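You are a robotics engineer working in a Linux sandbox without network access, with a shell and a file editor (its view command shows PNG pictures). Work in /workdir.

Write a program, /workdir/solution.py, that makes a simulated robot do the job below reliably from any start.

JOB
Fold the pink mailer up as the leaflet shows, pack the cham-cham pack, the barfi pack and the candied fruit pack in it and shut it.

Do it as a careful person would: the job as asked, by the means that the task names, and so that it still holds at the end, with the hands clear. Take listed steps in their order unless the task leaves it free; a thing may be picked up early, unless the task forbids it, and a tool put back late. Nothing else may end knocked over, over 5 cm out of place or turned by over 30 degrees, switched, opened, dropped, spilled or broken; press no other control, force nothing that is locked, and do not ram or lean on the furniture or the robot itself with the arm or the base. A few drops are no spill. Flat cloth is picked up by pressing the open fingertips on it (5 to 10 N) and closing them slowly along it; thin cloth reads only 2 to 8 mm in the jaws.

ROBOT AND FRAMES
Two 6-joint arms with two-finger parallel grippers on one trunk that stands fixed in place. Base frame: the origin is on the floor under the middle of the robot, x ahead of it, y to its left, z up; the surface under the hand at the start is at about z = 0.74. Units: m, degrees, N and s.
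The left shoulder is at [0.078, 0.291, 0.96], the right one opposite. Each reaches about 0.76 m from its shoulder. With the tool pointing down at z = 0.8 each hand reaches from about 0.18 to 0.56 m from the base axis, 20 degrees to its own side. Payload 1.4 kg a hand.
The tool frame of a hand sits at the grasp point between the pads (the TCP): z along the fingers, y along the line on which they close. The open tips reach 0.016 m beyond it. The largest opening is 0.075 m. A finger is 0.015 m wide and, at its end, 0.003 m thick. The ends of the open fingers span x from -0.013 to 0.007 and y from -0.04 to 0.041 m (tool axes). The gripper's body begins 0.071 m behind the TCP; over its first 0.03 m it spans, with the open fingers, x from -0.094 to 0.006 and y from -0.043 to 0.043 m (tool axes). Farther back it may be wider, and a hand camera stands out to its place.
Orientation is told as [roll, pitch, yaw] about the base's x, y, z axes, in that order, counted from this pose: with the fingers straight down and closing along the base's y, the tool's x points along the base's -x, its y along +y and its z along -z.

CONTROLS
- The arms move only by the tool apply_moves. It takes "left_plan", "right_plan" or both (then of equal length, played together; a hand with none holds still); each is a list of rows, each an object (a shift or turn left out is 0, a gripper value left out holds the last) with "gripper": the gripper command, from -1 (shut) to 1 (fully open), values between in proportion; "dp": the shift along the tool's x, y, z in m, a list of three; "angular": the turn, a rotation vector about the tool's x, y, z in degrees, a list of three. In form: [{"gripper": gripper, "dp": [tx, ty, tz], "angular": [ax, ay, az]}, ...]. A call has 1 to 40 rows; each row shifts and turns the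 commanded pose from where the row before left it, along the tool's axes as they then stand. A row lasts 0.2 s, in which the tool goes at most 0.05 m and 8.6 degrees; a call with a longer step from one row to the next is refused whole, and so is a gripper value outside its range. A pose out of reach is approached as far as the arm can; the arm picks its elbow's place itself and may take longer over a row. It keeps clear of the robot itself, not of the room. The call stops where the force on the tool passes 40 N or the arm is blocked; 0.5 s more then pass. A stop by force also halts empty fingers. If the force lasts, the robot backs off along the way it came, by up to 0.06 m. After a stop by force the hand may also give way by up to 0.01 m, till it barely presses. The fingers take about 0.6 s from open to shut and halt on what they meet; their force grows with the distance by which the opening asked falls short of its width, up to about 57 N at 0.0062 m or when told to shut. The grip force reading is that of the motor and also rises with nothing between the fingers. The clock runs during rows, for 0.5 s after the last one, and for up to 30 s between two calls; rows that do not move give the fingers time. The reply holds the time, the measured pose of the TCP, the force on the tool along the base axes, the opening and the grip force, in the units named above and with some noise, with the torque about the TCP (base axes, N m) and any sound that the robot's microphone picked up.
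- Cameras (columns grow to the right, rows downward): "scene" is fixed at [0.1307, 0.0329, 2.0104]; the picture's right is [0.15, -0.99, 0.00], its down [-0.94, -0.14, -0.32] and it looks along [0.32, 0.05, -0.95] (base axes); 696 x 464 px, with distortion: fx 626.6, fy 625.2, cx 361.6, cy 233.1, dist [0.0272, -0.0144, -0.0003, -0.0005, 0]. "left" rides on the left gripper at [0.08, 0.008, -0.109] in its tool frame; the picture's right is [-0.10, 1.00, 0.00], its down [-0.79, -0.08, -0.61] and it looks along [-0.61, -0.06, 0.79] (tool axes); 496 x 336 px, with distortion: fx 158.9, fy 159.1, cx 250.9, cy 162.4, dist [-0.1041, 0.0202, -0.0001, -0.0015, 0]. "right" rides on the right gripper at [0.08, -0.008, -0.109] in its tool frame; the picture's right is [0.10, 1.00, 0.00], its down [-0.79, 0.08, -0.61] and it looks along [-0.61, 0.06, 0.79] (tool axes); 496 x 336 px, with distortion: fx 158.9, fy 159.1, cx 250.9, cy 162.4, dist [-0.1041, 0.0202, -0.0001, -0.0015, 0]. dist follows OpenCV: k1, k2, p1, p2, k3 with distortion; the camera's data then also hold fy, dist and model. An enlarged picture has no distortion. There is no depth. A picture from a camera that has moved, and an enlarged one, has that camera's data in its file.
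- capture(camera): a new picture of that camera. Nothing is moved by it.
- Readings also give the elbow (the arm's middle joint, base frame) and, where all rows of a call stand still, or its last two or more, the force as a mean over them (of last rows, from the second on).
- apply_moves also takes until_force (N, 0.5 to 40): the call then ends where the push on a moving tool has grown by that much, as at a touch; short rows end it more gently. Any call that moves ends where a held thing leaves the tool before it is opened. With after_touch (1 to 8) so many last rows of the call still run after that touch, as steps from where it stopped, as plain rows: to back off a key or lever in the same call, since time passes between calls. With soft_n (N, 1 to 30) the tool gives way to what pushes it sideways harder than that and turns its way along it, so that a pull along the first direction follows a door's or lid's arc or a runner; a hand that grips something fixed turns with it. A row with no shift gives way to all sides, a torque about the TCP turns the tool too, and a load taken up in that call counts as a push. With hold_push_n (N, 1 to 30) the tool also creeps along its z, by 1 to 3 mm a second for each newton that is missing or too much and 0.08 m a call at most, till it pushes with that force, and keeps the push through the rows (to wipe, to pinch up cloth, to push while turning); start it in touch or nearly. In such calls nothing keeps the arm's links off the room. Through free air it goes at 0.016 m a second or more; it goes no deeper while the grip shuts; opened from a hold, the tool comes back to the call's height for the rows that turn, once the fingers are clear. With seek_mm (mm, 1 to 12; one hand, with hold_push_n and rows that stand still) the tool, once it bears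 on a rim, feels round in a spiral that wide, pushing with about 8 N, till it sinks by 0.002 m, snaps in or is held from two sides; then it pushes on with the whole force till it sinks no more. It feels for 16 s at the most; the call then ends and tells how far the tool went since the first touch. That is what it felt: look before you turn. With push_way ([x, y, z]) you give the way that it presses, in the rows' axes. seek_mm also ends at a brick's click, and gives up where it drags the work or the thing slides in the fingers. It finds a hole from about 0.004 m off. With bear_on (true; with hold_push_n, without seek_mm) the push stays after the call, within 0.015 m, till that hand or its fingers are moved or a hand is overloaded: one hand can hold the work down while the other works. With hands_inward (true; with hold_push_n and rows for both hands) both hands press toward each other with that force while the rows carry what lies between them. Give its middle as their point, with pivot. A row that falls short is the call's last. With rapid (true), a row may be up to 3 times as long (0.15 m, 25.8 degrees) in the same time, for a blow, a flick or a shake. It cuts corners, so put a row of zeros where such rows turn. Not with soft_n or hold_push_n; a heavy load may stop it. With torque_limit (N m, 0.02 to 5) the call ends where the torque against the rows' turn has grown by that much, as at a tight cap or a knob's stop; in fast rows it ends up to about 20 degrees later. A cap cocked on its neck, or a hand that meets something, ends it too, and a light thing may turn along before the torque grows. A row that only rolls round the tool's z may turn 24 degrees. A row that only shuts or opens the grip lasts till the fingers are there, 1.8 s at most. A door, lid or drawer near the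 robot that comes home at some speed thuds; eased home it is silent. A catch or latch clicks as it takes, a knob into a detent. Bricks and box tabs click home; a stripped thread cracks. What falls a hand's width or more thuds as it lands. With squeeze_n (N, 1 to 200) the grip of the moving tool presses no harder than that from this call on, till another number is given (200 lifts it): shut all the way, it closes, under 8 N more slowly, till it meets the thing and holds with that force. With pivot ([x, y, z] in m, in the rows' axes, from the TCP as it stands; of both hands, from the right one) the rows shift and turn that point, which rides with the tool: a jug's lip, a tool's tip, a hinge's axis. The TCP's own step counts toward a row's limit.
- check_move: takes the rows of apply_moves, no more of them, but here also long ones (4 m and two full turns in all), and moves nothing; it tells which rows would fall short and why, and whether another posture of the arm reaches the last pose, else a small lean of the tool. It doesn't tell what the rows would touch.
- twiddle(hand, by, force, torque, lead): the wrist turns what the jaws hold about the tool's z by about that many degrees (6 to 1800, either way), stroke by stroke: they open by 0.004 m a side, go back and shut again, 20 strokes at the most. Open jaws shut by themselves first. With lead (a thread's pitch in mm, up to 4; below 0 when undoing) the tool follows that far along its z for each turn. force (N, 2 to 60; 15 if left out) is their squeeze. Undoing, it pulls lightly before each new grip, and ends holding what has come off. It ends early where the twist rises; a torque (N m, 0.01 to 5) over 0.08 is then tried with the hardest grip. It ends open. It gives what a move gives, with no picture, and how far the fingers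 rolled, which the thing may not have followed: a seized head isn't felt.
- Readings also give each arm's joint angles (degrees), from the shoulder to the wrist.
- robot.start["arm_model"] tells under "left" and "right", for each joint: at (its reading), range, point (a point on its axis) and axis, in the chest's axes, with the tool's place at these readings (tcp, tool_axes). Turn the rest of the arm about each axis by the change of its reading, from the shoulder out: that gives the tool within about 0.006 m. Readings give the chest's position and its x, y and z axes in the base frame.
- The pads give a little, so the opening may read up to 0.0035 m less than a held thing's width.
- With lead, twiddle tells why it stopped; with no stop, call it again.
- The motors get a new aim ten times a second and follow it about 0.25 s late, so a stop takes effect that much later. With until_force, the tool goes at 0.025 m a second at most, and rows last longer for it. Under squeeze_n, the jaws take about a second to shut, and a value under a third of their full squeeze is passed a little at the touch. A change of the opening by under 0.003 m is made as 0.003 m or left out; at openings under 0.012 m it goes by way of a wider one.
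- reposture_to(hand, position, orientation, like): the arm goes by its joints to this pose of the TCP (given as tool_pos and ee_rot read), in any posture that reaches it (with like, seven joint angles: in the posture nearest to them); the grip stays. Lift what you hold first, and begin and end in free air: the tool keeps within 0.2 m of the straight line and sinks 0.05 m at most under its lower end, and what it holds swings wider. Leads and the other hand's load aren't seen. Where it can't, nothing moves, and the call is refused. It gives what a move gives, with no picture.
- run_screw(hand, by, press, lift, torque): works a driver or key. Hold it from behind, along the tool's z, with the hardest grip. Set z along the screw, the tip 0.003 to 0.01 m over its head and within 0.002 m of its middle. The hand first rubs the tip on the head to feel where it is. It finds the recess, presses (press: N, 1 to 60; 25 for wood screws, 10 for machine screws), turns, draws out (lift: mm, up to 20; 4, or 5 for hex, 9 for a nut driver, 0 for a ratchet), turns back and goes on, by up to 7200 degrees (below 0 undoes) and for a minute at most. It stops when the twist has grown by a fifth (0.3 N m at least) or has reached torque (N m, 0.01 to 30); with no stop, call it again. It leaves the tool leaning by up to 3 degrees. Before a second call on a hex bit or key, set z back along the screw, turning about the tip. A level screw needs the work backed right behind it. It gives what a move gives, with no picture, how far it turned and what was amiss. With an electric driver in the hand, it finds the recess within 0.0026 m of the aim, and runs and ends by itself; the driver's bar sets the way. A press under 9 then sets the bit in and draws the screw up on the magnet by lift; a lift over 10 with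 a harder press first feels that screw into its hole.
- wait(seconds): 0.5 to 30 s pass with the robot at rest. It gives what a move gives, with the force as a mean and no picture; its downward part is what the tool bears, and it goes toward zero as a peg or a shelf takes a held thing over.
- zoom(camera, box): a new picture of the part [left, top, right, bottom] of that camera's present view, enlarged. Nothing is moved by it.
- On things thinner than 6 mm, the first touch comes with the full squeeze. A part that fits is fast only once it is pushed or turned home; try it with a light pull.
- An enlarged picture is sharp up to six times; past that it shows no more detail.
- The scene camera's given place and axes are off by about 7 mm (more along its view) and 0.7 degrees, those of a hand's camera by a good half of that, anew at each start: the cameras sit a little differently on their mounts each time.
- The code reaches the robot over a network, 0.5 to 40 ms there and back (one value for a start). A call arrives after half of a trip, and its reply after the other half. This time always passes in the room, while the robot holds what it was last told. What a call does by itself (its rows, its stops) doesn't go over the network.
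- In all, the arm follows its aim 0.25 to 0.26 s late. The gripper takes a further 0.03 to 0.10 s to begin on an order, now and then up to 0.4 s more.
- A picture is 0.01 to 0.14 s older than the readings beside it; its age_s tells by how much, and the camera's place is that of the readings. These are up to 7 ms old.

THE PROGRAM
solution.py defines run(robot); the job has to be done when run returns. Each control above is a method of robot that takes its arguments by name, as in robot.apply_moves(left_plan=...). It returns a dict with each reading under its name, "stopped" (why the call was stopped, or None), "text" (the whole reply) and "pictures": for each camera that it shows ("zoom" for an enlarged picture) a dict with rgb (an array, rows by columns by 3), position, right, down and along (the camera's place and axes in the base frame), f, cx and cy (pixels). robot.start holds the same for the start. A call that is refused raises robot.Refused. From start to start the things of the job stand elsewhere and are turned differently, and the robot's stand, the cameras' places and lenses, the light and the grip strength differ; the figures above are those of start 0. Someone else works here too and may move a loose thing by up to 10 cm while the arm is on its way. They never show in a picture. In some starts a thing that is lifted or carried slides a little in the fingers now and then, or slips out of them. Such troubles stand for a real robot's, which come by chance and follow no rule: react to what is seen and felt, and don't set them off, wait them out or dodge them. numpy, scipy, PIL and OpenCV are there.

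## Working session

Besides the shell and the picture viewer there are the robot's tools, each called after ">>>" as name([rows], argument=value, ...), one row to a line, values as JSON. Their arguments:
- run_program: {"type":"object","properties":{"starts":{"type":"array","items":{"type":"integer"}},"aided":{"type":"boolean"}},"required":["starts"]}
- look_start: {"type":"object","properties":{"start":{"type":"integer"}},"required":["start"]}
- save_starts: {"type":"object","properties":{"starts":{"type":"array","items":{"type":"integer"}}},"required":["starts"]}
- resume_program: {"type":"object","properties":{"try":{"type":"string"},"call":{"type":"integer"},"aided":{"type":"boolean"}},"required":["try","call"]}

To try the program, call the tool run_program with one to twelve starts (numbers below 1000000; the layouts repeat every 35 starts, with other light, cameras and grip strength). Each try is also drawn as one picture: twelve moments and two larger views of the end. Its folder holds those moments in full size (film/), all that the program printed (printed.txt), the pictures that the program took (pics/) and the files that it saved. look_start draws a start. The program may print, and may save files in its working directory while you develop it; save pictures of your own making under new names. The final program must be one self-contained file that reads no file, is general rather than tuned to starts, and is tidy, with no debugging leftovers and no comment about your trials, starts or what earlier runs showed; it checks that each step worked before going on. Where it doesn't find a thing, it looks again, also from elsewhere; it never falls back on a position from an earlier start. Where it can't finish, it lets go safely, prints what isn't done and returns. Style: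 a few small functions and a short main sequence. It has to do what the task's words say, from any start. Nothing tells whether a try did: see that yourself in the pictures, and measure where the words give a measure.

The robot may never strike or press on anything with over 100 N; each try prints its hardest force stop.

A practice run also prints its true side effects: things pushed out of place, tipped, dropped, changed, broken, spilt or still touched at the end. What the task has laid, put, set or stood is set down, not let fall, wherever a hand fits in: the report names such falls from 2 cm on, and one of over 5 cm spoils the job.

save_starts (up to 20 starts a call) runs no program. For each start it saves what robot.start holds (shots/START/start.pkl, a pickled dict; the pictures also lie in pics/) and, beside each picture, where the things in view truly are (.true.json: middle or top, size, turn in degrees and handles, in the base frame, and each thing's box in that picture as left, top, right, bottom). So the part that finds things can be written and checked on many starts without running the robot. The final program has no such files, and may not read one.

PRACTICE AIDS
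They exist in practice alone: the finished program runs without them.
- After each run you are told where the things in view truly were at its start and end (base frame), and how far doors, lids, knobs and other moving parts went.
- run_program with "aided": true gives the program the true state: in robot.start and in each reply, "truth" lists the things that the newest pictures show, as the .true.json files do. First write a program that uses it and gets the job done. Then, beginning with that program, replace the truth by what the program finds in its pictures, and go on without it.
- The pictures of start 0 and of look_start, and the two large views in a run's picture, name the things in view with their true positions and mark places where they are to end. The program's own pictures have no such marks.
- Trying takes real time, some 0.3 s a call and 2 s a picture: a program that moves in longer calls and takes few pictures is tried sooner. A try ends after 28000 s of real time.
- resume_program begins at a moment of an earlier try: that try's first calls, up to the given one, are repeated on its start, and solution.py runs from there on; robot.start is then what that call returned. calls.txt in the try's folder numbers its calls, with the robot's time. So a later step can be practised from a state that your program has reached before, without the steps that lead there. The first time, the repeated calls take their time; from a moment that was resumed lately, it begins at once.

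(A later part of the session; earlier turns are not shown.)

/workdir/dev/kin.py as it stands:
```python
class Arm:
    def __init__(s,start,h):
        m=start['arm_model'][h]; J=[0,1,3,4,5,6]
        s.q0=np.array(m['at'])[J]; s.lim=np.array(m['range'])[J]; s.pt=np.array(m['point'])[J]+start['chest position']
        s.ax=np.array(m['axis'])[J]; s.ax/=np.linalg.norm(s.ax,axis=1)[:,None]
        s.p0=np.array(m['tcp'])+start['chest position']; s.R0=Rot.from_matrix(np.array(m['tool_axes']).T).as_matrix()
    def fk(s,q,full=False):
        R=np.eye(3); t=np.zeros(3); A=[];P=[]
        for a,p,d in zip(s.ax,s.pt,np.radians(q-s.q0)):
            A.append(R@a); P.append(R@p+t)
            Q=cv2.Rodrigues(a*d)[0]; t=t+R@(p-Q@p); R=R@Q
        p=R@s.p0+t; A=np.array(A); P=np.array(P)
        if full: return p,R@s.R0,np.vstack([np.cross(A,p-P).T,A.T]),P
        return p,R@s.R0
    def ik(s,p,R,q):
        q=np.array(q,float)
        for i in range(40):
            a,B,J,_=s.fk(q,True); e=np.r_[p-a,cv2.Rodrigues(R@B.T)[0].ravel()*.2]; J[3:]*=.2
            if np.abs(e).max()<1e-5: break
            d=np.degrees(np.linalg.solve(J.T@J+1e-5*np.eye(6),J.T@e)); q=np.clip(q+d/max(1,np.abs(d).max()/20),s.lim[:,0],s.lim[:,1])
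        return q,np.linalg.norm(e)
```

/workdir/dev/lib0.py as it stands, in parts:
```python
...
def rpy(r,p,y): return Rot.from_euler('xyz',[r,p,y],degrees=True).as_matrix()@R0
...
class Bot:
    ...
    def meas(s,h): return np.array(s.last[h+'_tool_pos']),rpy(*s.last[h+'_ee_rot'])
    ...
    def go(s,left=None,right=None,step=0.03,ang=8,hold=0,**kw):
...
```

```bash
cd /workdir
cat > dev/e3.py <<'E'
def run(robot):
    b=Bot(robot); h='right'; A=Arm(robot.start,h)
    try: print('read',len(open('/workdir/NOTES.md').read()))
    except Exception as e: print('noread',e)
    b.go(left=([.25,.42,1.0],rpy(0,0,0)))
    for p,R in(([.40,-.05,.85],rpy(0,0,0)),([.35,-.2,.85],rpy(30,-20,0))):
        b.go(right=(p,R))
        Q=lambda:A.ik(*b.meas(h),np.array(b.last[h+'_joint angles'])[[0,1,3,4,5,6]])[0]
        q=A.ik(*b.cmd[h],Q())[0]; print('q',np.round(q,1))
        for sg in(np.array([1,1,1,1,1,1]),np.array([1,-1,1,-1,1,-1])):
          for d,n in((3,10),(.2,1),(.2,1),(1,1),(1,4),(-5,10),(-.2,1),(-.2,1),(-1,1),(-1,4),(2,1)):
            b.go(right=[A.fk(q+sg*d*(i+1)/n) for i in range(n)],step=.05); q=q+sg*d
            print(d,n,np.round((Q()-q)*sg,2),b.last[h+'_ft_force'])
E
cat dev/lib0.py dev/kin.py dev/e3.py > solution.py
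```

```text
(no output)
```

>>> run_program(starts=[34,19])

```text
start 34: the program ran to its end; ended at 58 s after 47 calls; force stops 0; side effects: none; picture: runs/006_start34/film.png
truly, at the start (base frame, m): pink mailer middle [0.412, -0.018, 0.741], turned -97.0 degrees; cham-cham pack middle [0.368, -0.308, 0.752], turned -166.0 degrees; pink mailer inside top [0.416, -0.018, 0.743], turned -97.0 degrees; barfi pack middle [0.47, 0.261, 0.75], turned 16.0 degrees; candied fruit pack middle [0.538, -0.327, 0.75], turned 36.0 degrees; pink mailer left front ear middle [0.347, 0.099, 0.741], turned to -0.0 degrees (shut 90.0, open 0.0); pink mailer front wall middle [0.333, -0.007, 0.741], turned to 0.0 degrees (shut 90.0, open 0.0); pink mailer left outer wall middle [0.427, 0.099, 0.741], turned to -0.0 degrees (shut 90.0, open 0.0); pink mailer left wall top middle [0.431, 0.131, 0.741], turned to -0.0 degrees (shut 90.0, open 0.0); pink mailer left inner wall middle [0.435, 0.162, 0.741], turned to -0.0 degrees (shut 90.0, open 0.0); pink mailer right front ear middle [0.321, -0.114, 0.741], turned to -0.0 degrees (shut 90.0, open 0.0); pink mailer left back ear middle [0.504, 0.079, 0.741], turned to 0.0 degrees (shut 90.0, open 0.0); pink mailer right inner wall middle [0.39, -0.197, 0.741], turned to -0.0 degrees (shut 90.0, open 0.0); pink mailer right wall top middle [0.394, -0.166, 0.741], turned to -0.0 degrees (shut 90.0, open 0.0); pink mailer right outer wall middle [0.398, -0.134, 0.741], turned to -0.0 degrees (shut 90.0, open 0.0); pink mailer back wall middle [0.492, -0.028, 0.741], turned to -0.0 degrees (shut 90.0, open 0.0)
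truly, at the end (base frame, m): pink mailer middle [0.412, -0.018, 0.741], turned -97.0 degrees; cham-cham pack middle [0.368, -0.308, 0.752], turned -166.0 degrees; pink mailer inside top [0.416, -0.018, 0.743], turned -97.0 degrees; barfi pack middle [0.47, 0.261, 0.75], turned 16.0 degrees; candied fruit pack middle [0.538, -0.327, 0.75], turned 36.0 degrees; pink mailer right inner wall middle [0.39, -0.197, 0.741], turned to -0.0 degrees (shut 90.0, open 0.0); pink mailer right wall top middle [0.394, -0.166, 0.741], turned to -0.0 degrees (shut 90.0, open 0.0); pink mailer right outer wall middle [0.398, -0.134, 0.741], turned to -0.0 degrees (shut 90.0, open 0.0); pink mailer right front ear middle [0.321, -0.114, 0.741], turned to -0.0 degrees (shut 90.0, open 0.0); pink mailer right back ear middle [0.477, -0.134, 0.741], turned to 0.0 degrees (shut 90.0, open 0.0); pink mailer front wall middle [0.333, -0.007, 0.741], turned to 0.0 degrees (shut 90.0, open 0.0); steel leg sleeve middle [0.372, -0.427, 0.773], turned -90.0 degrees; brass pillar sleeve middle [0.424, -0.427, 0.789], turned -90.0 degrees; pink mailer right lid wing middle [0.559, -0.135, 0.741], turned to 0.0 degrees (shut 90.0, open 0.0); pink mailer back wall middle [0.492, -0.028, 0.741], turned to -0.0 degrees (shut 90.0, open 0.0); steel leg sleeve middle [0.372, -0.482, 0.773], turned -90.0 degrees
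truly, parts that move: pink mailer left front ear turns from 90 (shut) to 0 (open) degrees: -0 at the start, -0 to -0 on the way, -0 at the end; pink mailer front wall turns from 90 (shut) to 0 (open) degrees: 0 at the start, 0 to 0 on the way, 0 at the end; pink mailer left outer wall turns from 90 (shut) to 0 (open) degrees: -0 at the start, -0 to -0 on the way, -0 at the end; pink mailer left wall top turns from 90 (shut) to 0 (open) degrees: -0 at the start, -0 to -0 on the way, -0 at the end; pink mailer left inner wall turns from 90 (shut) to 0 (open) degrees: -0 at the start, -0 to -0 on the way, -0 at the end; pink mailer right front ear turns from 90 (shut) to 0 (open) degrees: -0 at the start, -0 to -0 on the way, -0 at the end; pink mailer left back ear turns from 90 (shut) to 0 (open) degrees: 0 at the start, 0 to 0 on the way, 0 at the end; pink mailer right inner wall turns from 90 (shut) to 0 (open) degrees: -0 at the start, -0 to -0 on the way, -0 at the end
3 -0.2  -0.21 -0.51 -0.22] [0.8, 0.0, 1.8]
1 1 [-0.4  -0.67  0.05 -0.38 -0.35 -0.45] [-3.8, -2.3, 0.6]
1 4 [-0.36 -0.67 -0.19 -0.36 -0.53 -0.43] [0.3, 0.6, 0.9]
-5 10 [0.33 1.01 0.27 0.16 0.48 0.42] [3.5, 3.3, -0.5]
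-0.2 1 [0.26 1.02 0.53 0.12 0.33 0.35] [0.3, 0.3, -0.2]
-0.2 1 [ 0.39  0.69  0.45 -0.17  0.56  0.49] [0.9, 0.6, -1.3]
-1 1 [ 0.33  0.71  1.12 -0.02  0.45  0.63] [-0.9, 0.8, -1.7]
-1 4 [0.36 1.06 0.42 0.27 0.62 0.43] [-0.4, 1.3, -2.0]
2 1 [-0.56 -0.9  -0.16 -0.13 -0.19 -0.57] [0.3, 0.1, 0.0]
3 10 [-0.33 -1.1  -0.34 -0.26 -0.45 -0.25] [3.5, 1.2, 0.3]
0.2 1 [-0.23 -0.8  -0.04 -0.07 -0.31 -0.35] [3.3, 1.6, -0.3]
0.2 1 [-0.29 -0.67  0.28  0.07 -0.56 -0.28] [3.0, 1.4, 0.7]
1 1 [-0.11 -0.94 -0.   -0.13 -0.12 -0.66] [4.6, 2.5, -0.4]
1 4 [-0.25 -0.9  -0.09 -0.02 -0.13 -0.38] [3.8, 2.1, 0.6]
-5 10 [0.34 1.33 1.51 1.06 0.4  0.57] [-2.1, -1.0, 0.1]
-0.2 1 [0.39 0.85 0.71 0.37 0.37 0.41] [-5.6, -2.6, -0.4]
-0.2 1 [0.39 0.93 0.78 0.47 0.52 0.31] [-2.5, -2.4, 0.1]
-1 1 [0.3  0.78 0.69 0.36 0.39 0.31] [-3.1, -2.0, 0.0]
-1 4 [0.35 0.94 0.71 0.63 0.48 0.46] [-0.6, 1.1, 0.3]
2 1 [-0.33 -0.95 -0.36 -0.29 -0.11 -0.27] [4.2, 2.1, -0.4]
q [  3.4   7.4 133.6  17.2  61.2   3.7]
3 10 [-0.46 -0.43 -0.26 -0.27 -0.49 -0.36] [-0.2, -1.0, 2.3]
0.2 1 [-0.4  -0.58 -0.25 -0.07 -0.33 -0.39] [1.1, -0.4, 0.0]
0.2 1 [-0.4  -0.54 -0.14 -0.32 -0.54 -0.35] [-0.1, 0.1, 1.5]
1 1 [-0.4  -0.53 -0.16 -0.54 -0.65 -0.59] [1.8, -1.1, 0.8]
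1 4 [-0.13 -0.48  0.03 -0.65 -0.33 -0.23] [0.1, -0.4, 1.7]
-5 10 [ 0.28  0.6   1.07 -0.38  0.56  0.36] [-0.1, 0.8, -1.7]
-0.2 1 [ 0.26  0.69  0.75 -0.14  0.7   0.52] [-0.4, 0.3, -1.6]
-0.2 1 [ 0.12  0.69  0.76 -0.    0.39 -0.07] [-0.1, 0.1, -0.9]
-1 1 [ 0.13  0.7   1.   -0.26  0.51  0.48] [-0.5, 0.9, -1.3]
-1 4 [ 0.12  0.5   0.79 -0.07  0.59  0.26] [1.6, 0.1, -0.7]
2 1 [-0.67 -0.56  0.01 -0.56 -0.54 -0.62] [-2.0, -0.7, 1.1]
3 10 [-0.48 -0.44  0.15  0.02 -0.54 -0.29] [0.3, -0.6, -0.2]
0.2 1 [-0.45 -0.61 -0.01 -0.11 -0.47 -0.41] [1.4, -0.7, -0.2]
0.2 1 [-0.5  -0.48  0.26  0.15 -0.32 -0.46] [1.5, 0.0, -0.3]
1 1 [-0.36 -0.5   0.21  0.25 -0.28 -0.59] [1.8, -0.3, -0.1]
1 4 [-0.51 -0.78  0.03  0.1  -0.6  -0.48] [2.5, -0.2, -0.8]
-5 10 [0.05 0.57 1.01 0.74 0.34 0.55] [-2.4, 0.5, 1.4]
-0.2 1 [0.12 0.54 0.78 0.47 0.55 0.68] [-2.9, 0.6, 0.2]
-0.2 1 [-0.09  0.6   0.98  0.7   0.32  0.33] [-0.8, 0.9, -0.1]
-1 1 [0.14 0.65 0.92 0.53 0.74 0.71] [-1.0, 0.2, 0.2]
-1 4 [0.25 0.29 0.53 0.5  0.48 0.5 ] [-2.6, 1.3, -0.2]
2 1 [-0.41 -0.78 -0.16 -0.02 -0.41 -0.46] [2.4, 0.0, -0.2]

start 19: the program ran to its end; ended at 59 s after 47 calls; force stops 0; side effects: none; picture: runs/006_start19/film.png
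truly, at the start (base frame, m): pink mailer middle [0.476, 0.055, 0.741], turned -90.0 degrees; cham-cham pack middle [0.571, -0.272, 0.752], turned 71.0 degrees; pink mailer inside top [0.48, 0.055, 0.743], turned -90.0 degrees; barfi pack middle [0.612, 0.261, 0.75], turned -177.0 degrees; candied fruit pack middle [0.652, -0.146, 0.75], turned 18.0 degrees; pink mailer left front ear middle [0.398, 0.163, 0.741], turned to -0.0 degrees (shut 90.0, open 0.0); pink mailer front wall middle [0.396, 0.056, 0.741], turned to 0.0 degrees (shut 90.0, open 0.0); steel leg sleeve middle [0.422, -0.487, 0.773], turned -90.0 degrees; steel leg sleeve middle [0.422, -0.432, 0.773], turned -90.0 degrees; press spindle middle [0.448, -0.542, 0.786], turned 90.0 degrees; steel leg sleeve middle [0.422, -0.377, 0.773], turned -90.0 degrees; brass pillar sleeve middle [0.474, -0.487, 0.789], turned -90.0 degrees; brass pillar sleeve middle [0.474, -0.432, 0.789], turned -90.0 degrees; pink mailer left outer wall middle [0.477, 0.173, 0.741], turned to -0.0 degrees (shut 90.0, open 0.0); brass pillar sleeve middle [0.474, -0.377, 0.789], turned -90.0 degrees; pink mailer left wall top middle [0.477, 0.205, 0.741], turned to -0.0 degrees (shut 90.0, open 0.0)
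truly, at the end (base frame, m): pink mailer middle [0.476, 0.055, 0.741], turned -90.0 degrees; cham-cham pack middle [0.571, -0.272, 0.752], turned 71.0 degrees; pink mailer inside top [0.48, 0.055, 0.743], turned -90.0 degrees; barfi pack middle [0.612, 0.261, 0.75], turned -177.0 degrees; candied fruit pack middle [0.652, -0.146, 0.75], turned 18.0 degrees; pink mailer right inner wall middle [0.475, -0.126, 0.741], turned to -0.0 degrees (shut 90.0, open 0.0); pink mailer right front ear middle [0.397, -0.052, 0.741], turned to -0.0 degrees (shut 90.0, open 0.0); pink mailer right wall top middle [0.476, -0.095, 0.741], turned to -0.0 degrees (shut 90.0, open 0.0); steel leg sleeve middle [0.422, -0.377, 0.773], turned -90.0 degrees; pink mailer right outer wall middle [0.476, -0.062, 0.741], turned to -0.0 degrees (shut 90.0, open 0.0); brass pillar sleeve middle [0.474, -0.377, 0.789], turned -90.0 degrees; steel leg sleeve middle [0.422, -0.432, 0.773], turned -90.0 degrees; brass pillar sleeve middle [0.474, -0.432, 0.789], turned -90.0 degrees; pink mailer right back ear middle [0.555, -0.053, 0.741], turned to 0.0 degrees (shut 90.0, open 0.0); pink mailer front wall middle [0.396, 0.056, 0.741], turned to 0.0 degrees (shut 90.0, open 0.0); peg board middle [0.448, -0.457, 0.754], turned -90.0 degrees
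truly, parts that move: pink mailer left front ear turns from 90 (shut) to 0 (open) degrees: -0 at the start, -0 to -0 on the way, -0 at the end; pink mailer front wall turns from 90 (shut) to 0 (open) degrees: 0 at the start, 0 to 0 on the way, 0 at the end; pink mailer left outer wall turns from 90 (shut) to 0 (open) degrees: -0 at the start, -0 to -0 on the way, -0 at the end; pink mailer left wall top turns from 90 (shut) to 0 (open) degrees: -0 at the start, -0 to -0 on the way, -0 at the end; pink mailer left inner wall turns from 90 (shut) to 0 (open) degrees: -0 at the start, -0 to -0 on the way, -0 at the end; pink mailer right front ear turns from 90 (shut) to 0 (open) degrees: -0 at the start, -0 to -0 on the way, -0 at the end; pink mailer right outer wall turns from 90 (shut) to 0 (open) degrees: -0 at the start, -0 to -0 on the way, -0 at the end; pink mailer right wall top turns from 90 (shut) to 0 (open) degrees: -0 at the start, -0 to -0 on the way, -0 at the end

0.2 1 [-0.12 -0.84 -0.21 -0.06 -0.23 -0.54] [-0.8, -1.0, 1.1]
1 1 [-0.3  -1.08  0.27 -0.37 -0.58 -0.45] [2.4, 1.0, 0.5]
1 4 [-0.34 -0.88  0.19 -0.4  -0.48 -0.52] [-2.2, -3.0, 0.5]
-5 10 [ 0.24  0.89  0.73 -0.01  0.73  0.43] [-1.2, -0.6, -1.9]
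-0.2 1 [0.22 1.1  0.36 0.19 0.47 0.31] [-3.8, -1.8, -0.9]
-0.2 1 [0.21 1.21 0.06 0.37 0.48 0.31] [-0.9, -0.5, -1.4]
-1 1 [0.28 1.12 0.2  0.24 0.6  0.18] [1.6, 1.9, -1.2]
-1 4 [0.29 0.97 0.58 0.15 0.53 0.46] [1.6, 1.8, -1.3]
2 1 [-0.54 -0.97  0.05 -0.57 -0.48 -0.74] [3.2, 0.8, 0.1]
3 10 [-0.32 -0.72  0.03  0.06 -0.6  -0.36] [3.3, 1.8, 0.0]
0.2 1 [-0.33 -0.86 -0.09 -0.09 -0.67 -0.45] [4.3, 2.7, -0.6]
0.2 1 [-0.1  -0.89 -0.16 -0.13 -0.19 -0.47] [4.3, 3.3, 0.7]
1 1 [-0.22 -0.89 -0.17  0.03 -0.38 -0.53] [2.0, -0.1, -0.4]
1 4 [-0.29 -0.78  0.02 -0.07 -0.5  -0.34] [3.4, 2.5, -0.1]
-5 10 [0.16 0.98 0.84 0.51 0.38 0.45] [-4.7, -2.9, -0.4]
-0.2 1 [0.3  0.91 0.77 0.31 0.45 0.3 ] [-3.2, -2.8, -0.7]
-0.2 1 [0.32 1.06 0.91 0.5  0.65 0.58] [-2.7, -1.1, 0.0]
-1 1 [0.23 0.83 0.9  0.68 0.5  0.37] [-2.9, -1.7, -0.3]
-1 4 [0.1  1.04 1.22 0.86 0.37 0.61] [-3.4, -1.8, -0.1]
2 1 [-0.38 -0.85 -0.07  0.27 -0.33 -0.42] [2.4, 1.9, 0.3]
q [  3.4   7.5 133.5  17.2  61.2   3.7]
3 10 [-0.11 -0.65 -0.25 -0.67 -0.42 -0.32] [0.6, -0.7, 0.8]
0.2 1 [-0.26 -0.6  -0.22 -0.67 -0.54 -0.23] [0.9, -0.5, 0.9]
0.2 1 [-0.35 -0.4  -0.3  -0.14 -0.58 -0.52] [-0.3, -0.6, -0.1]
1 1 [-0.26 -0.8   0.04 -0.49 -0.4  -0.23] [0.5, -0.4, 0.5]
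1 4 [-0.27 -0.78  0.06 -0.4  -0.45 -0.71] [0.4, -0.2, 1.7]
-5 10 [0.11 0.65 0.51 0.17 0.48 0.07] [1.3, 0.2, -1.4]
-0.2 1 [ 0.19  0.43  0.68 -0.31  0.68  0.33] [-0.5, 0.3, -1.1]
-0.2 1 [-0.03  0.61  0.7  -0.09  0.32 -0.02] [0.4, -0.4, -1.0]
-1 1 [0.07 0.91 0.56 0.17 0.57 0.09] [-0.7, 1.0, -1.3]
-1 4 [0.02 0.61 0.6  0.41 0.29 0.05] [0.9, -0.7, -1.2]
2 1 [-0.28 -0.71 -0.22 -0.62 -0.39 -0.54] [-0.8, -0.2, 1.3]
3 10 [-0.54 -0.34  0.    0.05 -0.66 -0.23] [2.8, -0.4, 0.0]
0.2 1 [-0.44 -0.44 -0.11 -0.11 -0.48 -0.12] [4.0, -0.5, -0.6]
0.2 1 [-0.58 -0.4  -0.09 -0.44 -0.68 -0.08] [1.0, 0.1, 0.3]
1 1 [-0.51 -0.49 -0.24 -0.34 -0.52 -0.05] [1.8, -0.1, -2.3]
1 4 [-0.48 -0.66 -0.38 -0.41 -0.62 -0.02] [1.9, -0.7, -0.7]
-5 10 [0.03 0.46 0.67 0.23 0.58 0.68] [-2.5, 0.8, -0.1]
-0.2 1 [0.09 0.66 0.68 0.23 0.64 0.71] [-1.1, -1.0, 1.4]
-0.2 1 [0.07 0.83 0.88 0.42 0.63 0.6 ] [-1.9, -0.1, 0.4]
-1 1 [0.27 0.5  0.68 0.35 0.74 0.67] [-1.6, -0.1, 0.4]
-1 4 [0.22 0.68 1.23 0.94 0.61 0.43] [0.2, 0.5, -0.4]
2 1 [-0.48 -0.43  0.02  0.22 -0.54 -0.27] [2.2, -0.2, 0.3]
```

```bash
cd /workdir; cat runs/006_start34/printed.txt; head -25 runs/006_start19/printed.txt
```

```text
read 882
q [33.1 46.4 69.2 64.4 90.  33.1]
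3 10 [-0.34 -0.81 -0.41 -0.25 -0.43 -0.24] [1.0, 0.2, 0.1]
0.2 1 [-0.33 -0.93  0.03 -0.34 -0.4  -0.15] [-1.7, -2.8, 1.0]
0.2 1 [-0.37 -0.73 -0.2  -0.21 -0.51 -0.22] [0.8, 0.0, 1.8]
1 1 [-0.4  -0.67  0.05 -0.38 -0.35 -0.45] [-3.8, -2.3, 0.6]
1 4 [-0.36 -0.67 -0.19 -0.36 -0.53 -0.43] [0.3, 0.6, 0.9]
-5 10 [0.33 1.01 0.27 0.16 0.48 0.42] [3.5, 3.3, -0.5]
-0.2 1 [0.26 1.02 0.53 0.12 0.33 0.35] [0.3, 0.3, -0.2]
-0.2 1 [ 0.39  0.69  0.45 -0.17  0.56  0.49] [0.9, 0.6, -1.3]
-1 1 [ 0.33  0.71  1.12 -0.02  0.45  0.63] [-0.9, 0.8, -1.7]
-1 4 [0.36 1.06 0.42 0.27 0.62 0.43] [-0.4, 1.3, -2.0]
2 1 [-0.56 -0.9  -0.16 -0.13 -0.19 -0.57] [0.3, 0.1, 0.0]
3 10 [-0.33 -1.1  -0.34 -0.26 -0.45 -0.25] [3.5, 1.2, 0.3]
0.2 1 [-0.23 -0.8  -0.04 -0.07 -0.31 -0.35] [3.3, 1.6, -0.3]
0.2 1 [-0.29 -0.67  0.28  0.07 -0.56 -0.28] [3.0, 1.4, 0.7]
1 1 [-0.11 -0.94 -0.   -0.13 -0.12 -0.66] [4.6, 2.5, -0.4]
1 4 [-0.25 -0.9  -0.09 -0.02 -0.13 -0.38] [3.8, 2.1, 0.6]
-5 10 [0.34 1.33 1.51 1.06 0.4  0.57] [-2.1, -1.0, 0.1]
-0.2 1 [0.39 0.85 0.71 0.37 0.37 0.41] [-5.6, -2.6, -0.4]
-0.2 1 [0.39 0.93 0.78 0.47 0.52 0.31] [-2.5, -2.4, 0.1]
-1 1 [0.3  0.78 0.69 0.36 0.39 0.31] [-3.1, -2.0, 0.0]
-1 4 [0.35 0.94 0.71 0.63 0.48 0.46] [-0.6, 1.1, 0.3]
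2 1 [-0.33 -0.95 -0.36 -0.29 -0.11 -0.27] [4.2, 2.1, -0.4]
q [  3.4   7.4 133.6  17.2  61.2   3.7]
3 10 [-0.46 -0.43 -0.26 -0.27 -0.49 -0.36] [-0.2, -1.0, 2.3]
0.2 1 [-0.4  -0.58 -0.25 -0.07 -0.33 -0.39] [1.1, -0.4, 0.0]
0.2 1 [-0.4  -0.54 -0.14 -0.32 -0.54 -0.35] [-0.1, 0.1, 1.5]
1 1 [-0.4  -0.53 -0.16 -0.54 -0.65 -0.59] [1.8, -1.1, 0.8]
1 4 [-0.13 -0.48  0.03 -0.65 -0.33 -0.23] [0.1, -0.4, 1.7]
-5 10 [ 0.28  0.6   1.07 -0.38  0.56  0.36] [-0.1, 0.8, -1.7]
-0.2 1 [ 0.26  0.69  0.75 -0.14  0.7   0.52] [-0.4, 0.3, -1.6]
-0.2 1 [ 0.12  0.69  0.76 -0.    0.39 -0.07] [-0.1, 0.1, -0.9]
-1 1 [ 0.13  0.7   1.   -0.26  0.51  0.48] [-0.5, 0.9, -1.3]
-1 4 [ 0.12  0.5   0.79 -0.07  0.59  0.26] [1.6, 0.1, -0.7]
2 1 [-0.67 -0.56  0.01 -0.56 -0.54 -0.62] [-2.0, -0.7, 1.1]
3 10 [-0.48 -0.44  0.15  0.02 -0.54 -0.29] [0.3, -0.6, -0.2]
0.2 1 [-0.45 -0.61 -0.01 -0.11 -0.47 -0.41] [1.4, -0.7, -0.2]
0.2 1 [-0.5  -0.48  0.26  0.15 -0.32 -0.46] [1.5, 0.0, -0.3]
1 1 [-0.36 -0.5   0.21  0.25 -0.28 -0.59] [1.8, -0.3, -0.1]
1 4 [-0.51 -0.78  0.03  0.1  -0.6  -0.48] [2.5, -0.2, -0.8]
-5 10 [0.05 0.57 1.01 0.74 0.34 0.55] [-2.4, 0.5, 1.4]
-0.2 1 [0.12 0.54 0.78 0.47 0.55 0.68] [-2.9, 0.6, 0.2]
-0.2 1 [-0.09  0.6   0.98  0.7   0.32  0.33] [-0.8, 0.9, -0.1]
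-1 1 [0.14 0.65 0.92 0.53 0.74 0.71] [-1.0, 0.2, 0.2]
-1 4 [0.25 0.29 0.53 0.5  0.48 0.5 ] [-2.6, 1.3, -0.2]
2 1 [-0.41 -0.78 -0.16 -0.02 -0.41 -0.46] [2.4, 0.0, -0.2]
read 882
q [33.1 46.5 69.1 64.4 90.  33.1]
3 10 [-0.35 -0.59 -0.65  0.   -0.56 -0.56] [-0.5, 0.3, -0.1]
0.2 1 [-0.3  -0.79 -0.61 -0.06 -0.43 -0.61] [0.8, -0.2, 0.9]
0.2 1 [-0.12 -0.84 -0.21 -0.06 -0.23 -0.54] [-0.8, -1.0, 1.1]
1 1 [-0.3  -1.08  0.27 -0.37 -0.58 -0.45] [2.4, 1.0, 0.5]
1 4 [-0.34 -0.88  0.19 -0.4  -0.48 -0.52] [-2.2, -3.0, 0.5]
-5 10 [ 0.24  0.89  0.73 -0.01  0.73  0.43] [-1.2, -0.6, -1.9]
-0.2 1 [0.22 1.1  0.36 0.19 0.47 0.31] [-3.8, -1.8, -0.9]
-0.2 1 [0.21 1.21 0.06 0.37 0.48 0.31] [-0.9, -0.5, -1.4]
-1 1 [0.28 1.12 0.2  0.24 0.6  0.18] [1.6, 1.9, -1.2]
-1 4 [0.29 0.97 0.58 0.15 0.53 0.46] [1.6, 1.8, -1.3]
2 1 [-0.54 -0.97  0.05 -0.57 -0.48 -0.74] [3.2, 0.8, 0.1]
3 10 [-0.32 -0.72  0.03  0.06 -0.6  -0.36] [3.3, 1.8, 0.0]
0.2 1 [-0.33 -0.86 -0.09 -0.09 -0.67 -0.45] [4.3, 2.7, -0.6]
0.2 1 [-0.1  -0.89 -0.16 -0.13 -0.19 -0.47] [4.3, 3.3, 0.7]
1 1 [-0.22 -0.89 -0.17  0.03 -0.38 -0.53] [2.0, -0.1, -0.4]
1 4 [-0.29 -0.78  0.02 -0.07 -0.5  -0.34] [3.4, 2.5, -0.1]
-5 10 [0.16 0.98 0.84 0.51 0.38 0.45] [-4.7, -2.9, -0.4]
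-0.2 1 [0.3  0.91 0.77 0.31 0.45 0.3 ] [-3.2, -2.8, -0.7]
-0.2 1 [0.32 1.06 0.91 0.5  0.65 0.58] [-2.7, -1.1, 0.0]
-1 1 [0.23 0.83 0.9  0.68 0.5  0.37] [-2.9, -1.7, -0.3]
-1 4 [0.1  1.04 1.22 0.86 0.37 0.61] [-3.4, -1.8, -0.1]
2 1 [-0.38 -0.85 -0.07  0.27 -0.33 -0.42] [2.4, 1.9, 0.3]
q [  3.4   7.5 133.5  17.2  61.2   3.7]
```

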